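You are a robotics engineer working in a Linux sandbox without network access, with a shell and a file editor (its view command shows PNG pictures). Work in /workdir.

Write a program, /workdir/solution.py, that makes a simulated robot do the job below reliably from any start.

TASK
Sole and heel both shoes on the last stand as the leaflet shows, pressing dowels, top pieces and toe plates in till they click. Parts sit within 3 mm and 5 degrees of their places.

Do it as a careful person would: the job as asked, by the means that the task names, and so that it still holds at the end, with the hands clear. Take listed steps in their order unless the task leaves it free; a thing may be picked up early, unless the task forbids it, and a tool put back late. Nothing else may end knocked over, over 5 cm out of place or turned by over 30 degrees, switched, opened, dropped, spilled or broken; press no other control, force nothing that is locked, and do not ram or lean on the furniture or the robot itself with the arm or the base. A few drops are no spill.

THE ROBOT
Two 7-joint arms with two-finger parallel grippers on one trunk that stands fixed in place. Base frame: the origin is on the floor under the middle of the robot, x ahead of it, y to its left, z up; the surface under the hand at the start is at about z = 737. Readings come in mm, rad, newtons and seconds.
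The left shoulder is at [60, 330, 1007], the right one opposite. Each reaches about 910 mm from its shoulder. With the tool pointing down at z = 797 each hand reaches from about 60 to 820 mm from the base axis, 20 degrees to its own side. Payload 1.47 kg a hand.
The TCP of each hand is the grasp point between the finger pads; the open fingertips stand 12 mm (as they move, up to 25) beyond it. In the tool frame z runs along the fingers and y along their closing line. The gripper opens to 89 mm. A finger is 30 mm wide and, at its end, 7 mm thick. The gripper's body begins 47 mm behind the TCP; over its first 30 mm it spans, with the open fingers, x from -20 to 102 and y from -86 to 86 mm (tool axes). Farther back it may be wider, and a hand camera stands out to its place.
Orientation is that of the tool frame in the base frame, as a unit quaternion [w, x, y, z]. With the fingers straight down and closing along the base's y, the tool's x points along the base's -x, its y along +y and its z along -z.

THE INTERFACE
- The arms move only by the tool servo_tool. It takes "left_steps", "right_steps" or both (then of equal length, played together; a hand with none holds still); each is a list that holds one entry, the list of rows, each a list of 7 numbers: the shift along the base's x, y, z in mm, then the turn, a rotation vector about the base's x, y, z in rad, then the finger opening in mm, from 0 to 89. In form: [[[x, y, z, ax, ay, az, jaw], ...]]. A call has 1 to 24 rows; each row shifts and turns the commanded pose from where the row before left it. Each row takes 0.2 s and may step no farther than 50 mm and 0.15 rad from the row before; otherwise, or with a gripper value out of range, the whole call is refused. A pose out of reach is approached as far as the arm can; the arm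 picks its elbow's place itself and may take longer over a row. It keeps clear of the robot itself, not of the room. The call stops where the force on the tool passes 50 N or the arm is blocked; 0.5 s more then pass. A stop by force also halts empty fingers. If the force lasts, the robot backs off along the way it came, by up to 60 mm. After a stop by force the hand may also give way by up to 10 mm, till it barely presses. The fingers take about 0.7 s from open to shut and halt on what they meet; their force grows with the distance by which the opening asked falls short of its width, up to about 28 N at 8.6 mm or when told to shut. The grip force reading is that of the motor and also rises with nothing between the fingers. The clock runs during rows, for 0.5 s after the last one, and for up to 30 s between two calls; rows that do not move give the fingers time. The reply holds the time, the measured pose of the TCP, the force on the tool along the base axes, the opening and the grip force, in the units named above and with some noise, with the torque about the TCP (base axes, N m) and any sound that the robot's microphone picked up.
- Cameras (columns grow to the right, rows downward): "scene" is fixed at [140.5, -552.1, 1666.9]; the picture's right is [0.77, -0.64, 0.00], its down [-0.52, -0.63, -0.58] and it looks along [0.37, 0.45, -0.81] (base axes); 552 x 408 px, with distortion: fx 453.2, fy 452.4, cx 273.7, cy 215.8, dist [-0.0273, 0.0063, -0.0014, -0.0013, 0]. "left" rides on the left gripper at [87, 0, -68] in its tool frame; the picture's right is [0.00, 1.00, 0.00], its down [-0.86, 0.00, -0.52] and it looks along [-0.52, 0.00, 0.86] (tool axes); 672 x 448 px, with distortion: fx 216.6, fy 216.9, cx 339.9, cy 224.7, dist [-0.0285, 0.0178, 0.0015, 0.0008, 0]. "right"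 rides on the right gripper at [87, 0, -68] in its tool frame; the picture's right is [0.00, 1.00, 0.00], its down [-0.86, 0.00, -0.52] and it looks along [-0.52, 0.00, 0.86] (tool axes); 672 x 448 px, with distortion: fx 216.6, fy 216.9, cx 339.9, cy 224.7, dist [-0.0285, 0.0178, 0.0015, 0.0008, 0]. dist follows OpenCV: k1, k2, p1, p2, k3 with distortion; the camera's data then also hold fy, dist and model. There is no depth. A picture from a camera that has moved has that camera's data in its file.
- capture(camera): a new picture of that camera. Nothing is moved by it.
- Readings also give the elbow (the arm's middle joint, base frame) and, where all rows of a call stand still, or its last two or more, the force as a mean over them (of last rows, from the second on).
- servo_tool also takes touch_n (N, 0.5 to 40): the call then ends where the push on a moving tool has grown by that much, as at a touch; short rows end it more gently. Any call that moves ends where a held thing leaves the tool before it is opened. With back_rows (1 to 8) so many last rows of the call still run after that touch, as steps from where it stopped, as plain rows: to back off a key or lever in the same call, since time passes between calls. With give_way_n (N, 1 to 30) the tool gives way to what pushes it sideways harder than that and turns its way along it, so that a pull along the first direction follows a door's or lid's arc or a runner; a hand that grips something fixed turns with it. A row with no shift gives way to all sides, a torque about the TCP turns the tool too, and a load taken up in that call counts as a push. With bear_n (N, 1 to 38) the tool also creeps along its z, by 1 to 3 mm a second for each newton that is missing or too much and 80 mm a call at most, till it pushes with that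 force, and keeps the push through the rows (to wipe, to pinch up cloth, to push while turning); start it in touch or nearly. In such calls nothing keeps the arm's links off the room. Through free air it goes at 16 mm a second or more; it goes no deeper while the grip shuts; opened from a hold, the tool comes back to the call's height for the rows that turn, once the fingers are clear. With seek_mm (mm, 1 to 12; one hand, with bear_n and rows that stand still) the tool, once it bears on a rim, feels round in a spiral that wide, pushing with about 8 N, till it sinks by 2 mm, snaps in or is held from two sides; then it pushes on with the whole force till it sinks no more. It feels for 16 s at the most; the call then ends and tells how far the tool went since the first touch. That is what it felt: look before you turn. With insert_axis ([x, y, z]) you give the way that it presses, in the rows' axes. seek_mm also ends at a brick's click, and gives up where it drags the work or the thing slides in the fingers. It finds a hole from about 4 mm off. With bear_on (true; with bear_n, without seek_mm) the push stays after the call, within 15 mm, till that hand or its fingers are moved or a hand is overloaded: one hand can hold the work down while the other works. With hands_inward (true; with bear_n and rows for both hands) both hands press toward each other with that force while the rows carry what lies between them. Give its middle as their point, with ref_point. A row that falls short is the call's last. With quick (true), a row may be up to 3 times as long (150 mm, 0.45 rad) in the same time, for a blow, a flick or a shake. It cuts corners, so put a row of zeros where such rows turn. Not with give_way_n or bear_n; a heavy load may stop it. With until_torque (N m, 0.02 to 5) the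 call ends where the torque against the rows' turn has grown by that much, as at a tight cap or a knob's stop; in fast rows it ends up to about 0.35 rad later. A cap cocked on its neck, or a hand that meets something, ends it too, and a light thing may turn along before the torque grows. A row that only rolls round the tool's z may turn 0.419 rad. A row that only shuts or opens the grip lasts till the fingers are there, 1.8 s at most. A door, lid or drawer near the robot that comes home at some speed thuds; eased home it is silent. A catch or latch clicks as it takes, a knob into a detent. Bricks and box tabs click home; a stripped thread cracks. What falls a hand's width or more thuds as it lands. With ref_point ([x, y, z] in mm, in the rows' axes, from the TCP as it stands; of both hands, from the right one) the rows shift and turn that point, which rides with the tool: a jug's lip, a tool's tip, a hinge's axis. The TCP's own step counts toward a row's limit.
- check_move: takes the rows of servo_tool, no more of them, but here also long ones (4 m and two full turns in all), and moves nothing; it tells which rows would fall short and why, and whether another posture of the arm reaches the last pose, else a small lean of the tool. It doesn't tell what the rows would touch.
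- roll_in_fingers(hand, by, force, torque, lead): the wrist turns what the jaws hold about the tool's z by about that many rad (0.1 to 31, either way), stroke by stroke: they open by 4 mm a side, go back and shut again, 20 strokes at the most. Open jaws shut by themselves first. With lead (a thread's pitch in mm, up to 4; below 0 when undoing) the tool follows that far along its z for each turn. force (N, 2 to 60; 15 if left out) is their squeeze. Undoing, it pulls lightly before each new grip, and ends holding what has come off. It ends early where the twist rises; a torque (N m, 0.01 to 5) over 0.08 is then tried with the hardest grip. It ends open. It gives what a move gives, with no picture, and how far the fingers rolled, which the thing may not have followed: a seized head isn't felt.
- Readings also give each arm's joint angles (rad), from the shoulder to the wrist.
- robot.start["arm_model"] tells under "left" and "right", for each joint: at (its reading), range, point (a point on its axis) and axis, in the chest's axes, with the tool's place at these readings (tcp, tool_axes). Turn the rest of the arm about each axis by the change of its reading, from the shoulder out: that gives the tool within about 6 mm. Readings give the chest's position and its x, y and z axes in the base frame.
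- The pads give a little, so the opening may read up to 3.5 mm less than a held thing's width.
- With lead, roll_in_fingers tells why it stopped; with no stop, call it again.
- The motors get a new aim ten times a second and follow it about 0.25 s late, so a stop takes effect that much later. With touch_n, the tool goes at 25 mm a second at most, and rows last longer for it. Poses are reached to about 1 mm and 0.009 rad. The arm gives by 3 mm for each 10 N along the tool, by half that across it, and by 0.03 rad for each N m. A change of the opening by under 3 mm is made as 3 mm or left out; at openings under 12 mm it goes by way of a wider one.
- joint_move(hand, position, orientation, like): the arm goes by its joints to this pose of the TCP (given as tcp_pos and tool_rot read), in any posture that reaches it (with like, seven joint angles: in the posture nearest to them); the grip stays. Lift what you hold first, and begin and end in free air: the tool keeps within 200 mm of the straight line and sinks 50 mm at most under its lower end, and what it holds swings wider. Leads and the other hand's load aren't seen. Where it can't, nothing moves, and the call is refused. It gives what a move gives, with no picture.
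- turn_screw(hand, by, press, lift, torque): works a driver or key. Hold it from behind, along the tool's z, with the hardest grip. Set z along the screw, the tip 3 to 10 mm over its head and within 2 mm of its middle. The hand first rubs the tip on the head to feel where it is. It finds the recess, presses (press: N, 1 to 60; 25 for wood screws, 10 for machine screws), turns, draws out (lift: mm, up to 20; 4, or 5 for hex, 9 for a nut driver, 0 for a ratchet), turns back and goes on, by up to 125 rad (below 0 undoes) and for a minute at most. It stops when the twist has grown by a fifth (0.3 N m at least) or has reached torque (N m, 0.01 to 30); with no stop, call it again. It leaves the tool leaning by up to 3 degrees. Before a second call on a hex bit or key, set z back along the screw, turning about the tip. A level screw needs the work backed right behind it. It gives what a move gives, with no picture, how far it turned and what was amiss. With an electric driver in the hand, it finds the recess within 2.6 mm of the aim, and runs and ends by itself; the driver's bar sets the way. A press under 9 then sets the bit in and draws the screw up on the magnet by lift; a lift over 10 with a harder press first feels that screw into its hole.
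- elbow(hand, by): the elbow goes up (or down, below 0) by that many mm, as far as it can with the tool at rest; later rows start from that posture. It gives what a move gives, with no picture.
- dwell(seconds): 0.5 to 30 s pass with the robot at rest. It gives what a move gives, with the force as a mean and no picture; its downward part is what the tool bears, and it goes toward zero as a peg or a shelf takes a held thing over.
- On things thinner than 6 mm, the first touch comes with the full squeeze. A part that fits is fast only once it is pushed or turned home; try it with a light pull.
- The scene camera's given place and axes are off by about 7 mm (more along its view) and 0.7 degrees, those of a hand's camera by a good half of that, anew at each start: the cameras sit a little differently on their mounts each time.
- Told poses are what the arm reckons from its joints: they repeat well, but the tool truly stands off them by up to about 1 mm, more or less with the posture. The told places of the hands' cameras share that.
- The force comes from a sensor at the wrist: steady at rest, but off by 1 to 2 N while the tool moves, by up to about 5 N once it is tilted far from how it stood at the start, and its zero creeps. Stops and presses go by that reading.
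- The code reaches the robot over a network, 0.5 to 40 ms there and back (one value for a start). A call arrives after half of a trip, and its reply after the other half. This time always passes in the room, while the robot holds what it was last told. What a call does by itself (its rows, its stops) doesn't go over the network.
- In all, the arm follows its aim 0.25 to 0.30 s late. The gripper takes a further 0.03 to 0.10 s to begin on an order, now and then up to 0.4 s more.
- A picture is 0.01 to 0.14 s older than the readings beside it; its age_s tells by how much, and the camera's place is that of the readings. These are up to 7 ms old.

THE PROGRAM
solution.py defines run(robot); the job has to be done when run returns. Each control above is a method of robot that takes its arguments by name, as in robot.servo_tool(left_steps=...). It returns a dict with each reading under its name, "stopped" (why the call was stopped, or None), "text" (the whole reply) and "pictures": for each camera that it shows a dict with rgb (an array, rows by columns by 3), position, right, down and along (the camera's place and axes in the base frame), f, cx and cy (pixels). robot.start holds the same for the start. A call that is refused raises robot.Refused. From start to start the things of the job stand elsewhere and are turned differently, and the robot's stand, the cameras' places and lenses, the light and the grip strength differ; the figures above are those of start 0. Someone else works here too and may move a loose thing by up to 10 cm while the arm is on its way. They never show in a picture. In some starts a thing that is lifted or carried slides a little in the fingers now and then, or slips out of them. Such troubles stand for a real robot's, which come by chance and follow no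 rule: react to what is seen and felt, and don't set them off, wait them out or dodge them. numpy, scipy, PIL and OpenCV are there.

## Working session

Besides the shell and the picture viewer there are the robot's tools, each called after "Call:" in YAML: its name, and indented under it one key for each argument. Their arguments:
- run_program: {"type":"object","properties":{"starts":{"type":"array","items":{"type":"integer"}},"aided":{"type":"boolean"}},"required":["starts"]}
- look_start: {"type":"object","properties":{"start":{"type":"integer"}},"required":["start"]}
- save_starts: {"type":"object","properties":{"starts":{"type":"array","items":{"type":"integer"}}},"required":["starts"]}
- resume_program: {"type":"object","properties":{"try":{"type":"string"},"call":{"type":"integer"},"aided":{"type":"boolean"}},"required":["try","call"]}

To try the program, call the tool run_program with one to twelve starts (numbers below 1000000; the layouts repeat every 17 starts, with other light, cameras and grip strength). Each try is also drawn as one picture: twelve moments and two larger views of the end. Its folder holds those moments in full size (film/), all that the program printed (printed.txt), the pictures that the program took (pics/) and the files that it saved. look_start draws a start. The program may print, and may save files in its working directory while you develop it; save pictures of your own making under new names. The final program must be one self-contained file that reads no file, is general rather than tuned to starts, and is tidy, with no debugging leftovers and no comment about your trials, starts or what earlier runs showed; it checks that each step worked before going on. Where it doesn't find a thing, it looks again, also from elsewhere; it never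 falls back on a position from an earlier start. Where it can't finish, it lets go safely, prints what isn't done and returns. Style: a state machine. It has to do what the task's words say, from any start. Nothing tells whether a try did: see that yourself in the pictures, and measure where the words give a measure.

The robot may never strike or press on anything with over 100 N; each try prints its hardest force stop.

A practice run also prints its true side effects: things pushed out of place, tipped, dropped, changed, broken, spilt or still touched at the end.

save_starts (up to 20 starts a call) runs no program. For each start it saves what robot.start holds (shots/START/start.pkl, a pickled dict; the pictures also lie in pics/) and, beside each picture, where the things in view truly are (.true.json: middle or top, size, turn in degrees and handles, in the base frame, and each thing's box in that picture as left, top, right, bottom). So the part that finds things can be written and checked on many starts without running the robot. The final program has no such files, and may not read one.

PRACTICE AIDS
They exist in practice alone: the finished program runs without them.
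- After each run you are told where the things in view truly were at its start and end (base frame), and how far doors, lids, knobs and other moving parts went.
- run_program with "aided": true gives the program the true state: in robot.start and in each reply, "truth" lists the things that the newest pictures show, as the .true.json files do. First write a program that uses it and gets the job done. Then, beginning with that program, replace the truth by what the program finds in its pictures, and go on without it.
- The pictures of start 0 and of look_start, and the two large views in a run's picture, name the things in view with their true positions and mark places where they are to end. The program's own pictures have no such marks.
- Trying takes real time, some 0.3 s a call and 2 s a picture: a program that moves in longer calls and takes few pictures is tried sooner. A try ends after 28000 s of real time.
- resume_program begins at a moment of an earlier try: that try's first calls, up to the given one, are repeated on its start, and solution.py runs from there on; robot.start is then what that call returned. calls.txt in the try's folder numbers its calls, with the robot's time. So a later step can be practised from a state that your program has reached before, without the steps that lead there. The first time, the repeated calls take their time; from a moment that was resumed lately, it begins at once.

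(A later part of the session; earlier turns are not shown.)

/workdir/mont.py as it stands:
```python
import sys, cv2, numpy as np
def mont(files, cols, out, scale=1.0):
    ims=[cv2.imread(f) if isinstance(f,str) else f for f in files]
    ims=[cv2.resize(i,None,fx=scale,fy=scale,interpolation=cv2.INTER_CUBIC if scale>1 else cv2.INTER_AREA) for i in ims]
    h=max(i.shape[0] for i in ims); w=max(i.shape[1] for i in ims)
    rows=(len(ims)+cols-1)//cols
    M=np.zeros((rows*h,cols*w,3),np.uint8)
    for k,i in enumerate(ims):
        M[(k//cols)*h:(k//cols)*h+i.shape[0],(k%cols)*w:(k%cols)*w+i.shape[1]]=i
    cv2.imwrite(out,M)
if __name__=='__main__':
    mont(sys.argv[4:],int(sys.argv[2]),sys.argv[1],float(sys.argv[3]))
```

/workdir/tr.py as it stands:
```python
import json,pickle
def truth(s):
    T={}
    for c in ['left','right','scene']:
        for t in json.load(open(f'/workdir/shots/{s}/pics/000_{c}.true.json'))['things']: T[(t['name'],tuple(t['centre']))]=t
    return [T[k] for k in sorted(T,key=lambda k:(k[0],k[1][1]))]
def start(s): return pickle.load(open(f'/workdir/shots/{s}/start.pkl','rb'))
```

```bash
cd /workdir && cat src/d_arm.py src/e_bench.py
```

```text
# ---------------------------------------------------------------- the arms

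DOWN = frame(roll=180)                    # the fingers point down and the camera is ahead of them
CAMERA = np.array([87.0, 0.0, -68.0])     # in the tool's axes
UPPER_ARM, FOREARM, WRIST_OFFSET, HAND_LENGTH = 297.7, 351.2, 76.0, 247.0
FOREARM_KINK = np.radians(12.75)
FULL_STRETCH = 641.0
WIDE_OPEN = 89.0

Posture = namedtuple("Posture", "elbow wrist ahead stretch bend")


class Setback(Exception):
    """A step did not work out and has to be taken up afresh."""


@functools.lru_cache(maxsize=None)
def hand_balls(opening):
    """Balls (x, y, z, radius) in the tool's axes that cover the fingers, gripper and camera."""
    half, tip = opening / 2, tip_reach(opening)
    side = np.r_[grid((-13, -6, 0, 6, 13), (half + 2, half + 5.5), (tip - 2, tip - 9), (2,)),
                 grid((-10, 0, 10), (half + 5.5,), (tip - 20, tip - 32), (6,)),
                 grid((-8, 8), (half + 10,), (tip - 49,), (12,)),
                 grid((-6, 6), (half + 27,), (tip - 66,), (16,)),
                 [(0, 42, -68, 24), (0, 28, -100, 42), (94, 12, -80, 26), (94, 36, -80, 26)]]
    return np.r_[side, side * [1, -1, 1, 1],
                 [(55, 0, -110, 34), (0, 0, -135, 48), (0, 0, -185, 52), (0, 0, -240, 58)]]


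class Link:
    """The robot, with its latest readings and the clicks heard so far."""

    def __init__(self, robot):
        self.robot, self.readings, self.clicks = robot, robot.start, 0

    def call(self, control, **arguments):
        reply = getattr(self.robot, control)(**arguments)
        self.clicks += "click" in str(reply.get("sound", ""))
        self.readings = {**self.readings, **reply}
        return reply


class Arm:
    """One arm with its gripper and camera."""

    def __init__(self, link, side):
        self.link, self.side = link, side
        start = link.robot.start
        self.shoulder = np.add(start["chest position"], start["arm_model"][side]["point"][0])
        self.grey = bench_tone(start["pictures"][side]["rgb"])
        self.jaw = WIDE_OPEN
        self.fix = np.eye(4)
        self.stand = None                 # the stand's pose as this arm reckons it

    def reading(self, name):
        return np.array(self.link.readings[f"{self.side}_{name}"], float)

    @property
    def tool(self):
        rotation = Rotation.from_quat(np.roll(self.reading("tool_rot"), -1)).as_matrix()
        return pose_of(rotation, self.reading("tcp_pos"))

    @property
    def opening(self):
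        return float(self.reading("opening"))

    def posture(self, tool):
        """How the arm stands, with its elbow up, to bring the tool to this pose."""
        axis = tool[:3, 2]
        wrist = flange = tool[:3, 3] - HAND_LENGTH * axis
        ahead = unit((flange - self.shoulder) * [1, 1, 0])
        for _ in range(3):
            wrist = flange - WRIST_OFFSET * ahead
            stretch, along = norm(wrist - self.shoulder), unit(wrist - self.shoulder)
            cosine = np.clip((UPPER_ARM ** 2 - FOREARM ** 2 + stretch ** 2) / (2 * stretch * UPPER_ARM), -1, 1)
            over = unit(UP - along[2] * along)
            elbow = self.shoulder + UPPER_ARM * (cosine * along + np.sqrt(1 - cosine ** 2) * over)
            fall = np.arctan2((elbow - wrist) @ over, (wrist - elbow) @ along) + FOREARM_KINK
            forearm = np.cos(fall) * along - np.sin(fall) * over
            ahead = unit(forearm - (forearm @ axis) * axis)
        under = -np.sin(fall) * along - np.cos(fall) * over
        bent_down = unit(axis - (axis @ forearm) * forearm) @ under > 0.15
        bend = angle_between(forearm, axis) if bent_down else 0.0
        return Posture(elbow, wrist, ahead, stretch, bend)

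    def twist(self, tool):
        """The angle of the last joint at this pose."""
        ahead = self.posture(tool).ahead
        return np.degrees(np.arctan2(-ahead @ tool[:3, 1], ahead @ tool[:3, 0]))

    def strain(self, tool):
        """How awkward a pose is for the arm; infinite where it is out of reach."""
        posture, twist = self.posture(tool), abs(self.twist(tool))
        if not 190 < posture.stretch < FULL_STRETCH or twist > 160 or posture.bend < 18:
            return np.inf
        return max(0, posture.stretch - 625) + max(0.03 * twist, 0.3 * (twist - 110)) + max(0, 30 - posture.bend)

    def within_reach(self, tool):
        """The pose, drawn toward the shoulder as far as it must be."""
        inward = unit((self.shoulder - tool[:3, 3]) * [1, 1, 0])
        return shifted(tool, 1.1 * max(0, self.posture(tool).stretch - FULL_STRETCH + 2) * inward)

    def balls(self, tool, opening):
        """The middles and radii of balls that cover the hand and the forearm."""
        hand, posture = hand_balls(round(opening)), self.posture(tool)
        forearm = np.linspace(posture.wrist, posture.elbow, 5)
        return np.r_[apply(tool, hand[:, :3]), forearm], np.r_[hand[:, 3], [60] * 5]

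    def sweep(self, start, goal):
        """Poses from start to goal along which the last joint stays within its range."""
        twists = self.twist(start), self.twist(goal)
        count = int(max(norm(goal[:3, 3] - start[:3, 3]) / 40, abs(twists[1] - twists[0]) / 15)) + 1
        poses = []
        for share in np.arange(1, count) / count:
            pose = turned(start, share * swing(start[:3, 2], goal[:3, 2]), start[:3, 3])
            pose = shifted(pose, share * (goal[:3, 3] - start[:3, 3]))
            poses.append(pose @ frame(yaw=np.interp(share, (0, 1), twists) - self.twist(pose)))
        return poses + [goal]

    def move(self, poses, step=42.0, rest=0, **options):
        """Take the tool through the poses; gives the reason if it was stopped."""
        rows = []
        for a, b in zip([self.tool] + poses, poses):
            shift, turn = b[:3, 3] - a[:3, 3], np.radians(turn_vector(b @ inverse(a)))
            count = int(max(norm(shift) / step, norm(turn) / 0.145)) + 1
            rows += [(np.r_[shift, turn] / count).tolist() + [self.jaw]] * count
        rows += [[0.0] * 6 + [self.jaw]] * rest
        for first in range(0, len(rows), 24):
            steps = {self.side + "_steps": [rows[first:first + 24]]}
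            stopped = self.link.call("servo_tool", **steps, **options)["stopped"]
            if stopped:
                return stopped
        return None

    def set_jaw(self, opening):
        self.jaw = float(np.clip(opening, 0, WIDE_OPEN))
        self.move([], rest=5)

    def raise_elbow(self):
        sag = self.posture(self.tool).elbow[2] - self.reading("elbow")[2]
        if sag > 12:
            self.link.call("elbow", hand=self.side, by=float(sag))

    def view(self, picture, obstacles=None):
        return View(picture, self.fix, self.grey, self.tool, self.opening, obstacles)

    def look(self, obstacles=None):
        return self.view(self.link.call("capture", camera=self.side)["pictures"][self.side], obstacles)


# ---------------------------------------------------------------- the bench, and planning on it

LEANS = (0, 8, -8, 16, -16, 24, -24, 32, -32, 40, -40, 48, -48, 56, -56)

# A way to hold a part: the arm, the grip, the tool's pose in the part's axes, the opening with
# which to come and go, and the part's pose where it is picked and where it is put.
Hold = namedtuple("Hold", "cost arm grip tool opening pick put")


class Part:
    def __init__(self, shape, pose):
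        self.shape, self.pose = shape, pose

    @property
    def centre(self):
        return self.shape.centre(self.pose)


def shoe_on(stand, side):
    return stand @ frame(y=-MIRROR[side] * SHOE_SPACING / 2)


class Bench:
    """Where things are, as far as they have been seen."""

    def __init__(self, stand):
        self.stand, self.leaflet, self.mats = stand, None, {}
        self.loose, self.fitted = [], []

    @property
    def level(self):
        return self.stand[2, 3] - SHOE_HEIGHT

    def boxes(self):
        foot = self.stand @ frame(z=-SHOE_HEIGHT)
        boxes = [box(foot, (-200, -1000, 0), (800, 1000, -200)), box(foot, (-28, -107, 0), (118, 107, 10))]
        for side in MIRROR:
            shoe = shoe_on(self.stand, side)
            boxes += sole_boxes(shoe, (80, 84, 72, 50))
            boxes += [box(shoe, (-24, -37, -10), (125, 37, -72)), box(shoe, (15, -26, -70), (70, 26, -120))]
        for side, mat in self.mats.items():
            boxes += MAT.boxes(mat) + [box(mat, (x0, MIRROR[side] * y0, 0), (x1, MIRROR[side] * y1, z))
                                       for x0, x1, y0, y1, z in MAT_FITTINGS]
        if self.leaflet is not None:
            boxes.append(box(self.leaflet, LEAFLET.low - 12 * UP, LEAFLET.high))
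        return boxes + [b for part in self.fitted for b in part.shape.boxes(part.pose)]

    def fixtures(self):
        return Obstacles(self.boxes())

    def obstacles(self, but=None):
        return Obstacles(self.boxes() + [b for part in self.loose if part is not but
                                         for b in part.shape.boxes(part.pose)])

    def locate(self, shape, views, near, radius):
        """The things of a shape that a pair of views shows round a point, the surest first."""
        sightings = []
        if isinstance(shape, Solid):
            for spot in solid_spots(shape, views):
                if norm((spot - near)[:2]) < radius and -8 < spot[2] - self.level < 180:
                    sightings += [fit(shape, views, guess, [6, 6, 6, 12, 12, 12], 3)
                                  for guess in solid_guesses(shape, views, spot, 4)]
        else:
            plane = frame(*near[:2], near[2] + shape.thick / 2)
            for view in views:
                for guess in sheet_guesses(shape, view, plane, radius, np.arange(0, 360, 10), 3):
                    guess = fit(shape, [view], guess, [15, 15, 12, 4, 4, 15], shape.radius / 8 + 2).pose
                    sightings.append(fit(shape, views, guess, [15] * 6, 5))
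        found = []
        for sighting in sorted(sightings, key=lambda s: -s.quality):
            part = Part(shape, sighting.pose)
            if sighting.quality > 0.78 and sighting.seen > 0.4 and all(
                    norm(part.centre - other.centre) > 20 for other in found):
                found.append(part)
        return found


def clearance(arm, tool, opening, obstacles, load=None):
    """The least gap between the obstacles and the hand with its load (points in the tool's axes)."""
    middles, radii = arm.balls(tool, opening)
    gap = (obstacles.distance(middles) - radii).min()
    return gap if load is None else min(gap, obstacles.distance(apply(tool, load)).min())


def route(arm, goal, obstacles, load):
    """Poses that take the tool to the goal, by the lowest way that clears the obstacles."""

    def gap(pose):
        return clearance(arm, pose, arm.jaw, obstacles, load)

    def margin(poses):
        """How much room is to spare along a path; less is asked for near its ends."""
        spare = np.inf
        for a, b in zip(poses, poses[1:]):
            for share in np.linspace(0, 1, int(norm(b[:3, 3] - a[:3, 3]) / 15) + 2)[1:]:
                pose = blend(a, b, share)
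                asked = min(room + 0.08 * norm(pose[:3, 3] - end[:3, 3]) for end, room in ends)
                spare = min(spare, gap(pose) - min(asked, 14))
        return spare

    def way_out(pose):
        """The pose, or the nearest one beside it, from which the hand can rise."""
        shifts = [np.zeros(3)] + [apply(frame(yaw=yaw), (far, 0, 5)) for far in (25, 55, 90, 140)
                                  for yaw in range(0, 360, 45)]
        for shift in shifts:
            beside = shifted(pose, shift)
            if margin([pose, beside, raised(beside, pose[2, 3] + 200)]) > -14:
                return beside
        return pose

    def raised(pose, z):
        return arm.within_reach(shifted(pose, (z - pose[2, 3]) * UP))

    start = arm.tool
    ends = [(end, min(gap(end), 6) - 2) for end in (start, goal)]
    best = arm.sweep(start, goal)
    spare = margin([start] + best)
    if spare < 0:
        first, last = way_out(start), way_out(goal)
        for z in max(start[2, 3], goal[2, 3]) + np.arange(0, 280, 25):
            over = raised(first, z)
            path = [first, over] + arm.sweep(over, raised(last, z)) + [last, goal]
            best, spare = max((best, spare), (path, margin([start] + path)), key=lambda p: p[1])
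            if spare >= 0:
                break
    return best


def viewpoint(arm, point, eye, obstacles):
    """The easiest pose of the tool in which its camera looks at a point from about eye."""
    choices = []
    for yaw, off, lift in itertools.product(range(0, 360, 30), (10, 25, 40), (0, 50, 100)):
        tool = frame(yaw=yaw) @ DOWN
        sight = apply(tool @ frame(pitch=-off), UP)
        tool = turned(tool, swing(sight, point - eye - lift * UP), np.zeros(3))
        wanted = shifted(tool, eye + lift * UP - apply(tool, CAMERA))
        tool = arm.within_reach(wanted)
        cost = (arm.strain(tool) + 0.5 * (2 * abs(off - 25) + lift + norm(tool[:3, 3] - wanted[:3, 3]))
                + 0.3 * (180 - tilt_of(tool)) + 0.05 * abs(arm.twist(tool) - arm.twist(arm.tool)))
        choices.append((cost, tool))
    for cost, tool in sorted(choices, key=lambda c: c[0]):
        if cost < np.inf and clearance(arm, tool, WIDE_OPEN, obstacles) > 20:
            return tool
    return None


@functools.lru_cache(maxsize=None)
def tool_on(grip, thick, flip, lean):
    """The tool's pose in a part's axes for a grip, leaning about the closing line."""
    rotation = frame(pitch=lean) @ DOWN
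    pad = apply(rotation, grid(np.arange(-15, 15.1), (0,), tip_reach(grip.width) - np.arange(0, 38, 0.5)))
    depth = pad[:, 2].min() + grip.bite - pad[:, 2]
    middle = pad[(depth > 0) & (depth < thick), 0].mean()
    face = frame(*grip.at, pitch=grip.pitch) @ frame(yaw=grip.yaw - 90 + flip)
    return face @ shifted(rotation, [-middle, 0, -grip.bite - pad[:, 2].min()])


def plan_hold(arms, part, puts, obstacles):
    """The easiest way to pick a part up and bring it to one of the poses puts, or None."""

    def easiest(arm, poses, tool, openings):
        choices = [(np.inf, None)]
        for pose in poses:
            tilt = 180 - tilt_of(pose @ tool)
            strain = arm.strain(pose @ tool) if tilt < 66 else np.inf
            if strain < np.inf:
                gap = min(clearance(arm, pose @ tool, opening, obstacles) for opening in openings)
                above = clearance(arm, pose @ tool @ frame(z=-12), openings[0], obstacles)
                if gap > -2.0:
                    choices.append((strain + 0.3 * tilt + 4 * max(0, 8 - above), pose))
        return min(choices, key=lambda c: c[0])

    shape, holds = part.shape, []
    picks, puts = ([pose @ twin for pose in poses for twin in shape.twins] for poses in ([part.pose], puts))
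    for arm, grip, flip, lean in itertools.product(arms, shape.grips, (0, 180), LEANS):
        tool = tool_on(grip, shape.thick, flip, lean)
        openings = min(grip.width + 13, WIDE_OPEN), grip.width
        pick_cost, pick = easiest(arm, picks, tool, openings)
        if pick is not None:
            put_cost, put = easiest(arm, puts, tool, openings)
            if put is not None:
                cost = grip.cost + 0.6 * abs(lean) + pick_cost + put_cost
                holds.append(Hold(cost, arm, grip, tool, openings[0], pick, put))
    return min(holds, key=lambda hold: hold.cost, default=None)
```

```bash
cd /workdir && cat src/f_job.py build.py dbg.py
```

```text
# ---------------------------------------------------------------- the job

# A step of the leaflet on one shoe: the part's place in the shoe's axes, how far it slides along
# its z to get there, and whether it has to click.
Step = namedtuple("Step", "side shape place entry clicks")


def leaflet_steps():
    """Every step, on both shoes before the next; the shoes take turns to be first."""

    def stages(side):
        toe = frame(TOE_HOLE[0], MIRROR[side] * TOE_HOLE[1], RISE + 9)
        return [[Step(side, SHANK, frame(87, 0, rise(87), pitch=-SLOPE), 3.5, False)],
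                [Step(side, CORKS[side], frame(z=RISE), 4.0, False)],
                [Step(side, DOWEL, frame(x, 0, 8), 12.0, True) for x in DOWEL_HOLES],
                [Step(side, SOLES[side], frame(z=5), 28.0, False)],
                [Step(side, DARK_LIFT, frame(z=11), 23.0, False)],
                [Step(side, PALE_LIFT, frame(z=17), 17.0, False)],
                [Step(side, DARK_LIFT, frame(z=23), 11.0, False)],
                [Step(side, TOP_PIECE, frame(z=32), 5.0, True)],
                [Step(side, TOE_PLATE, toe, 12.0, True)]]

    steps = []
    for number, (right, left) in enumerate(zip(stages("right"), stages("left"))):
        steps += left + right if number % 2 else right + left
    return steps


class Job:
    """The state machine: each state is a method that returns the next state."""

    def __init__(self, robot):
        self.link = Link(robot)
        self.arms = {side: Arm(self.link, side) for side in ("left", "right")}
        self.steps = leaflet_steps()
        self.bench = self.arm = self.part = self.hold = None
        self.held = None                  # the pose of the part in the tool's axes
        self.attempts = 0

    def run(self, state):
        while state:
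            try:
                state = state()
            except Setback as setback:
                print("Setback:", setback)
                state = self.recover

    # -- helpers

    @property
    def step(self):
        return self.steps[0]

    def travel(self, goal, arm=None):
        arm = arm or self.arm
        carrying = arm is self.arm and self.held is not None
        load = apply(self.held, self.part.shape.cloud[::3]) if carrying else None
        path = route(arm, goal, self.bench.obstacles(self.part if carrying else None), load)
        stopped = arm.move(path, rest=1)
        if stopped:
            raise Setback(stopped)

    def park(self, arm):
        self.travel(frame(*arm.shoulder[:2] + [310, 0], self.bench.level + 290) @ DOWN, arm)
        arm.raise_elbow()

    def use(self, arm):
        if self.arm not in (None, arm):
            self.park(self.arm)
        self.arm = arm

    def look(self):
        return self.arm.look(self.bench.fixtures())

    def scan(self, point, distance, direction=UP):
        """Two views of a point from either side of a direction, or none where the arm can't."""
        arm = self.arm
        aside = unit(np.cross(UP, point - arm.shoulder + 1e4 * direction))
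        tools = [viewpoint(arm, point, point + distance * unit(direction + way * aside),
                           self.bench.obstacles()) for way in (-0.25, 0.25)]
        if any(tool is None for tool in tools):
            return []
        arm.jaw, views = WIDE_OPEN, []
        for tool in sorted(tools, key=lambda t: norm(t[:3, 3] - arm.tool[:3, 3])):
            self.travel(tool)
            views.append(self.look())
        return views

    def note_parts(self, shapes, views, near, radius):
        for shape in shapes:
            for part in self.bench.locate(shape, views, near, radius):
                known = self.bench.loose + self.bench.fitted
                if all(norm(part.centre - other.centre) > 12 for other in known):
                    self.bench.loose.append(part)

    def seat(self, arm):
        return shoe_on(arm.stand, self.step.side) @ self.step.place

    def landmark(self, view):
        """The shoe's pose as this view shows it."""
        side, stand = self.step.side, self.arm.stand
        if any(part.shape is SOLES[side] for part in self.bench.fitted):
            seen = fit(SOLES[side], [view], shoe_on(stand, side) @ frame(z=5), [1.5, 1.5, 0.6, 0.3, 0.3, 1], 3)
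            return seen.pose @ frame(z=-5)
        seen = fit(STAND, [view], stand, [1, 1, 0.6, 0.2, 0.2, 0.3], 3)
        return shoe_on(seen.pose, side)

    # -- states

    def find_stand(self):
        sightings = []
        for side, arm in self.arms.items():
            view = arm.view(self.link.robot.start["pictures"][side])
            plane = frame(550, 0, arm.shoulder[2] - 140)
            sightings += [fit(STAND, [view], guess, [20, 20, 15, 0.7, 0.7, 8], 14)
                          for guess in sheet_guesses(STAND, view, plane, 330, np.arange(0, 360, 6), 2)]
        best = max(sightings, key=lambda s: s.quality)
        self.bench = Bench(frame(*best.pose[:3, 3], yaw_of(best.pose)))
        self.park(self.arms["right"])
        return self.calibrate

    def calibrate(self):
        arm = next(arm for arm in self.arms.values() if arm.stand is None)
        self.use(arm)
        stand, sightings = self.bench.stand, []
        bearing = np.degrees(np.arctan2(*(stand[:3, 3] - arm.shoulder)[1::-1]))
        for x, y, twist, pitch in ((20, 80, 100, 0), (160, 60, 0, -25), (90, 0, -100, -20), (20, -10, 0, 0)):
            point = apply(shoe_on(stand, arm.side), (x, MIRROR[arm.side] * y, 0))
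            tool = frame(yaw=bearing + MIRROR[arm.side] * twist, pitch=pitch) @ DOWN
            self.travel(arm.within_reach(shifted(tool, point - apply(tool, (10, 0, 125)))))
            view = arm.look()
            seen = fit(STAND, [view], stand, [15, 15, 15, 1, 1, 3], 16)
            seen = fit(STAND, [view], seen.pose, [15, 15, 15, 1, 1, 3], 5)
            if seen.quality > 0.7:
                sightings.append((view, find_edges(view, STAND, seen.pose, 2)))
        arm.fix, stand = calibrate(sightings, arm.fix, stand, None)
        self.bench.stand = stand
        arm.jaw = 0.0
        touch = frame(*apply(shoe_on(stand, arm.side), (15, 0, tip_reach(0))), bearing) @ DOWN
        self.travel(shifted(touch, 9 * UP))
        arm.move([shifted(touch, -8 * UP)], step=1.2, touch_n=3)
        arm.fix, arm.stand = calibrate(sightings, arm.fix, stand, arm.tool[2, 3] - tip_reach(0))
        self.bench.stand = arm.stand
        arm.move([shifted(arm.tool, 40 * UP)])
        return self.survey

    def survey(self):
        side, bench = self.arm.side, self.bench
        point = apply(bench.stand, (120, -MIRROR[side] * 290, RAIL_HEIGHT - SHOE_HEIGHT))
        views = self.scan(point, 310)
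        plane = frame(*point[:2], bench.level + MAT_HEIGHT, yaw_of(bench.stand))
        mats = [fit(MAT, views, guess, [20, 20, 0.2, 0.05, 0.05, 8], 16) for view in views
                for guess in sheet_guesses(MAT, view, plane, 160, np.arange(-40, 41, 4), 3)]
        mat = max(mats, key=lambda s: s.quality)
        if mat.quality > 0.45:
            bench.mats[side] = mat.pose
        for view in views:
            view.obstacles = bench.fixtures()
        self.note_parts(dict.fromkeys(s.shape for s in self.steps if s.side == side), views, point, 330)
        return self.find if all(arm.stand is not None for arm in self.arms.values()) else self.calibrate

    def find(self):
        seat = self.seat(self.arms[self.step.side])
        shoulder = self.arms[self.step.side].shoulder
        parts = [part for part in self.bench.loose if part.shape is self.step.shape]
        if not parts:
            print("not found", self.step.shape.name)
            return self.next_step
        self.part = min(parts, key=lambda part: norm(part.centre - shoulder))
        return self.plan

    def plan(self):
        entry = self.seat(self.arms[self.step.side]) @ frame(z=min(self.step.entry, 7) - 1)
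        self.hold = plan_hold(self.arms.values(), self.part, [entry], self.bench.obstacles(self.part))
        if self.hold is None:
            print("no hold", self.step.shape.name)
            return self.next_step
        self.part.pose = self.hold.pick
        self.use(self.hold.arm)
        return self.approach

    def approach(self):
        arm, hold, part = self.arm, self.hold, self.part
        arm.jaw = hold.opening
        grasp = part.pose @ hold.tool
        lookouts = [arm.within_reach(grasp @ frame(x, 0, z))
                    for x, z in ((-60, -60), (-60, -100), (-30, -70), (0, -70), (0, -45))]
        self.travel(max(lookouts, key=lambda tool: (
            arm.strain(tool) < np.inf, min(10, clearance(arm, tool, arm.jaw, self.bench.obstacles())))))
        views = [self.look()]
        seen = fit(part.shape, views, part.pose, [5, 5, 3, 4, 4, 8], 5)
        if seen.quality < 0.6:
            raise Setback("the part is not where it was")
        self.travel(arm.within_reach(seen.pose @ hold.tool @ frame(z=-hold.grip.bite - 14)))
        views.append(self.look())
        seen = fit(part.shape, views, seen.pose, [5, 5, 5, 4, 4, 8], 3)
        if seen.quality < 0.6:
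            raise Setback("the part is not where it was")
        part.pose = seen.pose
        return self.grasp

    def grasp(self):
        arm, hold = self.arm, self.hold
        grasp = self.part.pose @ hold.tool
        for back in (5, 1.5, 0):
            if arm.move([grasp @ frame(z=-back)], step=5, touch_n=6):
                break
        self.held = inverse(arm.tool) @ self.part.pose
        arm.set_jaw(hold.grip.width - 10)
        if abs(arm.opening - hold.grip.width + 1) > 4:
            raise Setback("the grip missed")
        arm.move([shifted(arm.tool, 22 * UP)], step=8)
        return self.carry

    def carry(self):
        seat = self.part.shape.twin_near(self.seat(self.arm), self.hold.put)
        self.normal = self.seat(self.arm)[:3, 2]
        self.travel(self.arm.within_reach(shifted(seat, (self.step.entry + 16) * self.normal) @ inverse(self.held)))
        return self.align

    def align(self):
        arm, shape = self.arm, self.part.shape
        view = self.look()
        seen = fit(shape, [view], arm.tool @ self.held, [2, 2, 0.6, 1, 3, 3], 4, arm.tool[:3, :3])
        if seen.quality < 0.5:
            raise Setback("the part is not in the hand")
        self.held = inverse(arm.tool) @ seen.pose
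        view.hide([apply(seen.pose, shape.cloud)])
        self.target = shape.twin_near(self.landmark(view) @ self.step.place, self.hold.put)
        return self.insert

    def insert(self):
        arm, step = self.arm, self.step
        goal = self.target @ inverse(self.held)
        for height in (8, 5, 3):
            arm.move([shifted(goal, (step.entry + height) * self.normal)], step=5)
        arm.move([shifted(goal, (step.entry - 3) * self.normal)], step=1, touch_n=8) or \
            arm.move([shifted(goal, -2 * self.normal)], step=2, touch_n=8)
        short = (arm.tool - goal)[:3, 3] @ self.normal
        print("short", short)
        if step.entry > 4.5 and short > step.entry - 2.5:
            arm.move([], rest=3, bear_n=12, seek_mm=3, insert_axis=(-self.normal).tolist())
            print("short", (arm.tool - goal)[:3, 3] @ self.normal)
        return self.release

    def release(self):
        arm = self.arm
        self.part.pose = arm.tool @ self.held
        arm.set_jaw(self.hold.opening)
        self.held = None
        arm.move([arm.within_reach(shifted(arm.tool, (self.hold.grip.bite + 22) * UP))], step=10, rest=1)
        return self.press if self.step.clicks else self.verify

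    def press(self):
        arm, shape = self.arm, self.part.shape
        top = apply(self.target, shape.middle) + shape.thick / 2 * UP
        arm.jaw = 0.0
        tool = pose_of(arm.tool[:3, :3], top - tip_reach(0) * arm.tool[:3, 2])
        arm.move([shifted(tool, (self.step.entry + 8) * UP)], rest=4)
        arm.move([shifted(tool, -5 * UP)], step=2, touch_n=3)
        print("before", (arm.tool - tool)[2, 3])
        arm.move([shifted(tool, -18 * UP)], step=1.3, touch_n=40)
        print("after", (arm.tool - tool)[2, 3])
        arm.jaw = 0.0
        arm.move([shifted(tool, 45 * UP)])
        arm.set_jaw(70)
        return self.verify

    def verify(self):
        shape, view = self.part.shape, self.look()
        seen = fit(shape, [view], self.target, [3, 3, 2, 3, 3, 4], 4)
        view.hide([apply(seen.pose, shape.cloud)])
        target = shape.twin_near(self.landmark(view) @ self.step.place, seen.pose)
        print("verify", shape.name, self.step.side, round(seen.quality, 2), shape.centre(seen.pose) - shape.centre(target),
              turn_vector(seen.pose @ inverse(target)))
        self.part.pose = self.seat(self.arm)
        self.bench.loose.remove(self.part)
        self.bench.fitted.append(self.part)
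        return self.next_step

    def next_step(self):
        self.steps.pop(0)
        self.attempts = 0
        return self.find if self.steps else self.finish

    def recover(self):
        self.held = None
        self.arm.set_jaw(self.arm.opening + 13)
        return self.next_step

    def finish(self):
        self.park(self.arm)
        return None


def run(robot):
    job = Job(robot)
    job.run(job.find_stand)
"""build.py clean | build.py "dict(...)" [run call] [extra.py]"""
import sys,glob,pickle,base64
src=''.join(open(f).read() for f in sorted(glob.glob('/workdir/src/*.py')))
if sys.argv[1]!='clean':
    cfg=eval(sys.argv[1]); rest=sys.argv[2:]; extra=''
    if rest and rest[-1].endswith('.py'): extra=open(rest.pop()).read()
    if rest:
        S=pickle.load(open(glob.glob(f'/workdir/runs/{rest[0]}*/snaps.pkl')[0],'rb')); cfg['call']=int(rest[1]); cfg['snap']=base64.b64encode(S[cfg['call']]).decode()
    src+=f'\nCONFIG={cfg!r}\n'+open('/workdir/dbg.py').read()+extra
compile(src,'solution.py','exec'); open('/workdir/solution.py','w').write(src); print(len(src.splitlines()),'lines')


# ================= development only =================
import pickle as _pk, time as _time, os as _os, traceback as _tb, builtins as _bi, io as _io, base64 as _b64, zlib as _zl
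np.set_printoptions(precision=2, suppress=True, linewidth=220)
_LOG = open('log.txt', 'w') if not globals().get('OFFLINE') else None
def _log(*a):
    if _LOG: _bi.print(*a, file=_LOG); _LOG.flush()
    else: _bi.print(*a)
def print(*a):
    _log('>>>', *a)
    if _LOG: _bi.print(*a)
_S = dict(calls=0, pics=0, quiet=0, t0=_time.time(), snap=0)
_SHAPES = {f'{k}': v for k, v in list(globals().items()) if isinstance(v, Shape)}
_SHAPES.update({f'SOLE_{k}': v for k, v in SOLES.items()}); _SHAPES.update({f'CORK_{k}': v for k, v in CORKS.items()})
def _ps(p): return f'{p[:3,3]} yaw {yaw_of(p):.1f} tilt {tilt_of(p):.1f}'
_call = Link.call
def _call2(self, control, **a):
    r = _call(self, control, **a); _S['calls'] += 1
    if control == 'capture':
        _S['pics'] += 1
        if 'truth' in r: _S['truth'] = r['truth']
        return r
    h = a.get('hand') or ('left' if 'left_steps' in a else 'right')
    rows = a.get(h + '_steps', [[]])[0]
    ex = {k: v for k, v in r.items() if not (k.startswith('left_') or k.startswith('right_') or 'joints allow' in k or k in ('stopped', 'text', 'clock', 'chest position', 'chest axes', 'pictures', 'truth'))}
    _log(f'   #{_S["calls"]} t{r["clock"]:.0f} {h[0]} {control if control!="servo_tool" else len(rows)}', np.sum(rows, 0)[:3] if rows else '', f'j{rows[-1][6]:.0f}' if rows else '',
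         {k: v for k, v in a.items() if 'steps' not in k and k != 'insert_axis'} or '', '->', r[h + '_tcp_pos'], 'F', r[h + '_contact_force'], 'o', r[h + '_opening'], 'g', r[h + '_grip_force'],
         'q567', np.degrees(r[h + '_joint angles'][4:]).round(), (r['stopped'] or '')[:70], ex or '')
    return r
Link.call = _call2
_view = Arm.view
def _view2(self, picture, obstacles=None):
    v = _view(self, picture, obstacles); v.n = _S['pics']
    if _LOG:
        p = {k: x for k, x in picture.items() if k != 'rgb'}; p['png'] = cv2.imencode('.png', np.ascontiguousarray(picture['rgb'][:, :, ::-1]))[1]
        _pk.dump(dict(picture=p, fix=self.fix, grey=self.grey, tool=self.tool, opening=self.opening, obstacles=obstacles and obstacles.__dict__, truth=_S.get('truth')), open(f'view_{v.n:03d}.pkl', 'wb'))
        _log(f'   view {v.n} {self.side}')
    return v
Arm.view = _view2
_fit = fit
_FITS = []
def fit(shape, views, guess, slack, *a, **k):
    s = _fit(shape, views, guess, slack, *a, **k)
    if not _S['quiet']:
        _log(f'  fit {shape.name} v{[v.n for v in views]} q{s.quality:.2f} s{s.seen:.2f} {_ps(s.pose)} d', shape.centre(s.pose) - shape.centre(guess), turn_vector(s.pose @ inverse(guess)))
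        _FITS.append(([k for k, v in _SHAPES.items() if v is shape][0], [v.n for v in views], s.pose))
    return s
_locate = Bench.locate
def _locate2(self, shape, views, *a, **k):
    _S['quiet'] += 1; t = _time.time()
    try: r = _locate(self, shape, views, *a, **k)
    finally: _S['quiet'] -= 1
    _log(f'  locate {shape.name} v{[v.n for v in views]} {_time.time()-t:.1f}s', *[_ps(p.pose) for p in r])
    for p in r: _FITS.append(([k for k, v in _SHAPES.items() if v is shape][0], [v.n for v in views], p.pose))
    return r
Bench.locate = _locate2
_plan = plan_hold
def plan_hold(*a, **k):
    t = _time.time(); h = _plan(*a, **k)
    _log(f'  plan {_time.time()-t:.1f}s', h and f'{h.arm.side} cost {h.cost:.0f} {h.grip} pick {_ps(h.pick@h.tool)} put {_ps(h.put@h.tool)}')
    return h
_cal = calibrate
def calibrate(*a):
    f, s = _cal(*a); _log('  calibrate', len(a[0]), f[:3, 3], turn_vector(f), _ps(s), a[3]); return f, s
class _P(_pk.Pickler):
    def persistent_id(s, o):
        if isinstance(o, Shape): return ('shape', [k for k, v in _SHAPES.items() if v is o][0])
        if isinstance(o, Link): return ('link', '')
        if isinstance(o, View): return ('none', '')
        if isinstance(o, type) and globals().get(o.__name__) is o: return ('class', o.__name__)
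def _unpickle(data, link):
    class U(_pk.Unpickler):
        def persistent_load(s, p): return dict(shape=_SHAPES.get(p[1]), link=link, none=None)[p[0]] if p[0] != 'class' else globals()[p[1]]
    return U(_io.BytesIO(data)).load()
def _wrap(name):
    f = getattr(Job, name)
    def g(self):
        _log(f'== {name} [{20-len(self.steps)}]', self.steps and f'{self.step.shape.name} {self.step.side}', f'call {_S["calls"]} real {_time.time()-_S["t0"]:.0f}')
        if _LOG and name in ('find', 'plan', 'align', 'insert', 'press', 'verify', 'grasp', 'finish'):
            b = _io.BytesIO(); _P(b).dump((name, self.__dict__)); _SNAPS[_S['calls']] = _zl.compress(b.getvalue())
        if name == 'find' and 20 - len(self.steps) >= CONFIG.get('stop', 99): return None
        if name == 'find' and 20 - len(self.steps) in CONFIG.get('skip', ()):
            self.steps.pop(0); return self.find if self.steps else self.finish
        if name in CONFIG.get('hook', {}): return globals()[CONFIG['hook'][name]](self, f)
        return f(self)
    g.__name__ = name
    setattr(Job, name, g)
_SNAPS = {}
_names = list(Job.__dict__)
for _n in _names[_names.index('find_stand'):]:
    if not _n.startswith('_'): _wrap(_n)
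_run = run
def run(robot):
    try:
        if CONFIG.get('snap'):
            link = Link(robot); job = Job.__new__(Job)
            name, job.__dict__ = _unpickle(_zl.decompress(_b64.b64decode(CONFIG['snap'])), link)
            _S['calls'] = CONFIG['call']
            job.run(getattr(job, CONFIG.get('state', name)))
        else: _run(robot)
    except Exception:
        print(_tb.format_exc())
    finally:
        _pk.dump(_FITS, open('fits.pkl', 'wb')); _pk.dump(_SNAPS, open('snaps.pkl', 'wb'))
        print(f'calls {_S["calls"]} pics {_S["pics"]} real {_time.time()-_S["t0"]:.0f}')
```

```bash
cd /workdir && cat off.py z.py x1.py; ls runs; ls runs/007*; cut -c1-210 runs/007*/log.txt | sed -n 1,20p; nproc; free -g
```

```text
import glob,time,sys,pickle,zlib
OFFLINE=True; CONFIG={}
for f in sorted(glob.glob('/workdir/src/*.py')): exec(compile(open(f).read(),f,'exec'))
exec(compile(open('/workdir/dbg.py').read(),'dbg.py','exec'))
from tr import *
from mont import mont
SH=_SHAPES; ps=_ps; ST=_S; rawfit=_fit
def rd(run): return glob.glob(f'/workdir/runs/{run}*')[0]
def view(run,n):
    d=pickle.load(open(f'{rd(run)}/view_{int(n):03d}.pkl','rb')); p=d['picture']; p['rgb']=cv2.imdecode(p['png'],1)[:,:,::-1]
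    o=None
    if d['obstacles']: o=Obstacles.__new__(Obstacles); o.__dict__=d['obstacles']
    v=View(p,d['fix'],d['grey'],d['tool'],d['opening'],o); v.n=int(n); v.truth=d.get('truth'); return v
def snap(run,call=None):
    S=pickle.load(open(rd(run)+'/snaps.pkl','rb'))
    class R: start=start(0)
    job=Job.__new__(Job); name,job.__dict__=_unpickle(zlib.decompress(S[call if call is not None else min(S)]),Link(R)); return job
def draw(im,v,shape,pose,c=(0,255,0),sc=1,o=(0,0)):
    P=apply(pose,shape.contour(v,pose)[0])
    for p,s in zip(v.project(P),v.shows(P)): cv2.circle(im,tuple(((p+.5-o)*sc-.5).round().astype(int)),0 if sc<2 else 1,c if s else (0,0,255),-1)
def image(v,sc=1): return cv2.resize(np.ascontiguousarray(v.rgb[:,:,::-1].astype(np.uint8)),None,fx=sc,fy=sc,interpolation=cv2.INTER_CUBIC if sc>1 else cv2.INTER_AREA)
if __name__=='__main__':
    # off.py cols scale run:n ...   (suffix - for no overlay)
    cols,sc=int(sys.argv[1]),float(sys.argv[2]); ims=[]
    for a in sys.argv[3:]:
        if ':' in a: run,a=a.split(':')
        v=view(run,a.rstrip('-')); im=image(v,sc)
        if not a.endswith('-'):
            for k,ns,pose in pickle.load(open(rd(run)+'/fits.pkl','rb')):
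                if v.n in ns: draw(im,v,SH[k],pose,(0,255,0),sc)
        cv2.putText(im,f'{run}:{a}',(5,20),0,0.6,(0,255,255),2); ims.append(im)
    mont(ims,cols,'/workdir/v/a.png')
# z.py scale x0 y0 x1 y1 cols run:n ...   zoomed crops; suffix m = show mask, - = no overlay
from off import *
sc=float(sys.argv[1]); x0,y0,x1,y1,cols=map(int,sys.argv[2:7]); ims=[]
for a in sys.argv[7:]:
    if ':' in a: run,a=a.split(':')
    v=view(run,a.rstrip('-m')); im=v.rgb[y0:y1,x0:x1,::-1]
    im=cv2.resize((255*(im/255)**0.7).astype(np.uint8),None,fx=sc,fy=sc,interpolation=cv2.INTER_CUBIC)
    if 'm' in a:
        m=cv2.resize(v.clear[y0:y1,x0:x1],None,fx=sc,fy=sc)>0.5
        cv2.drawContours(im,cv2.findContours(np.uint8(m),cv2.RETR_LIST,cv2.CHAIN_APPROX_NONE)[0],-1,(255,255,0),1)
    if '-' not in a:
        for k,ns,pose in pickle.load(open(rd(run)+'/fits.pkl','rb')):
            if v.n in ns: draw(im,v,SH[k],pose,(0,255,0),sc,(x0,y0))
    cv2.putText(im,f'{run}:{a}',(5,20),0,0.6,(0,255,255),2); ims.append(im)
mont(ims,cols,'v/a.png')
def probe(self, f):
    arm=self.arm
    def touch(p,w,yaw,name):
        arm.jaw=w
        t=frame(*p+tip_reach(w)*UP,yaw)@DOWN
        self.travel(shifted(t,30*UP)); arm.move([shifted(t,5*UP)],rest=2)
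        arm.move([shifted(t,-6*UP)],step=0.7,touch_n=2)
        print(name,'w',arm.opening,'vis',round(p[2],2),'felt-vis',round(arm.tool[2,3]-tip_reach(arm.opening)-p[2],2),'F',arm.reading('contact_force'))
        arm.move([shifted(arm.tool,25*UP)])
    c=apply(self.part.pose,(160,0,0))
    for w in (0,20,40): touch(c,w,87,'cork')
    for p in self.bench.loose:
        if p.centre[1]<0 and p.shape in (PALE_LIFT,TOP_PIECE) or (p.shape is DARK_LIFT and p.centre[1]<0 and p.centre[0]>400):
            arm.jaw=77; g=p.pose@tool_on(p.shape.grips[0],6,180,0); V=[]
            for o in (frame(-60,0,-60),frame(z=-19)):
                self.travel(g@o); V.append(self.look())
            s=fit(p.shape,V,p.pose,[5,5,5,4,4,8],3); fit(p.shape,V[1:],p.pose,[5,5,5,4,4,8],3)
            touch(apply(s.pose,(15,0,0)),0,87,p.shape.name)
    m=apply(self.bench.mats['right'],(65,-45,0))
    for w in (0,40): touch(m,w,87,'mat')
    for w in (0,30,62): touch(np.array([420,-470,737.3]),w,0,'table')
002_start0
003_start0
004_start0
006_start0
007_start0
008_start0
009_start1
009_start10
009_start16
009_start2
009_start3
009_start5
009_start6
009_start8
calls.txt
film
film.png
fits.pkl
log.txt
pics
printed.txt
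snaps.pkl
solution.py
view_000.pkl
view_001.pkl
view_002.pkl
view_003.pkl
view_004.pkl
view_005.pkl
view_006.pkl
view_007.pkl
view_008.pkl
view_009.pkl
view_010.pkl
view_011.pkl
view_012.pkl
view_013.pkl
view_014.pkl
view_015.pkl
view_016.pkl
view_017.pkl
view_018.pkl
view_019.pkl
view_020.pkl
view_021.pkl
view_022.pkl
view_023.pkl
view_024.pkl
view_025.pkl
view_026.pkl
view_027.pkl
view_028.pkl
view_029.pkl
view_030.pkl
view_031.pkl
view_032.pkl
view_033.pkl
view_034.pkl
view_035.pkl
view_036.pkl
view_037.pkl
view_038.pkl
view_039.pkl
view_040.pkl
view_041.pkl
view_042.pkl
view_043.pkl
view_044.pkl
view_045.pkl
view_046.pkl
view_047.pkl
view_048.pkl
view_049.pkl
view_050.pkl
view_051.pkl
view_052.pkl
view_053.pkl
view_054.pkl
view_055.pkl
view_056.pkl
view_057.pkl
view_058.pkl
view_059.pkl
view_060.pkl
view_061.pkl
view_062.pkl
view_063.pkl
view_064.pkl
view_065.pkl
view_066.pkl
view_067.pkl
view_068.pkl
view_069.pkl
view_070.pkl
view_071.pkl
view_072.pkl
view_073.pkl
view_074.pkl
view_075.pkl
view_076.pkl
view_077.pkl
== find_stand [0] shank right call 0 real 0
   view 0 left
  fit shoes v[0] q0.89 s0.97 [397.03  36.49 870.52] yaw -4.0 tilt 0.5 d [-12.05   0.91  10.41] [-0.3   0.37  2.01]
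  fit shoes v[0] q0.89 s0.97 [397.03  36.49 870.52] yaw -4.0 tilt 0.5 d [12.91 -2.66 10.42] [-0.3   0.37  2.02]
   view 0 right
  fit shoes v[0] q0.97 s0.91 [389.42  36.81 861.27] yaw -3.9 tilt 0.6 d [-5.38 -2.11  1.23] [-0.45  0.32 -3.86]
  fit shoes v[0] q0.97 s0.91 [389.42  36.81 861.27] yaw -3.9 tilt 0.6 d [19.59  1.46  1.22] [-0.46  0.3  -9.86]
   #1 t6 r 23 [ -36.9  -110.5   -44.83] j89  -> [369.6, -329.6, 1027.7] F [0.0, 0.0, 0.1] o 88.8 g 0.1 q567 [-7. 77.  8.]  
== calibrate [0] shank right call 1 real 4
   #2 t8 l 9 [  34.88  -67.29 -120.63] j89  -> [416.7, 21.5, 985.8] F [0.4, -0.1, 0.0] o 88.8 g 0.0 q567 [  -0.   66. -101.]  
   view 1 left
  fit shoes v[1] q0.95 s0.91 [399.69  38.39 870.74] yaw -4.0 tilt 0.3 d [10.25  1.4   9.46] [-0.35  0.03 -0.11]
  fit shoes v[1] q0.95 s0.91 [399.68  38.39 870.74] yaw -4.0 tilt 0.4 d [-0. -0.  0.] [-0.  0. -0.]
   #4 t12 l 17 [ 86.13  45.68 -15.47] j89  -> [503.0, 66.8, 970.3] F [0.1, -0.4, 0.0] o 88.8 g 0.0 q567 [  9.  29. -19.]  
   view 2 left
  fit shoes v[2] q0.96 s0.95 [395.92  45.96 869.53] yaw -3.8 tilt 0.2 d [6.48 9.21 8.52] [ 0.03 -0.15  0.04]
  fit shoes v[2] q0.96 s0.95 [395.92  45.95 869.53] yaw -3.8 tilt 0.2 d [ 0. -0.  0.] [0. 0. 0.]
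   #6 t16 l 18 [-47.12 -20.57   5.01] j89  -> [455.8, 47.0, 975.6] F [0.2, 0.0, 0.1] o 88.8 g 0.1 q567 [-22.  71. 111.]  
   view 3 left
  fit shoes v[3] q0.92 s0.92 [392.37  38.89 870.  ] yaw -3.9 tilt 0.5 d [2.96 1.98 8.36] [ 0.44  0.17 -0.03]
2
               total        used        free      shared  buff/cache   available
Mem:               3           0           3           0           0           3
Swap:              0           0           0
```

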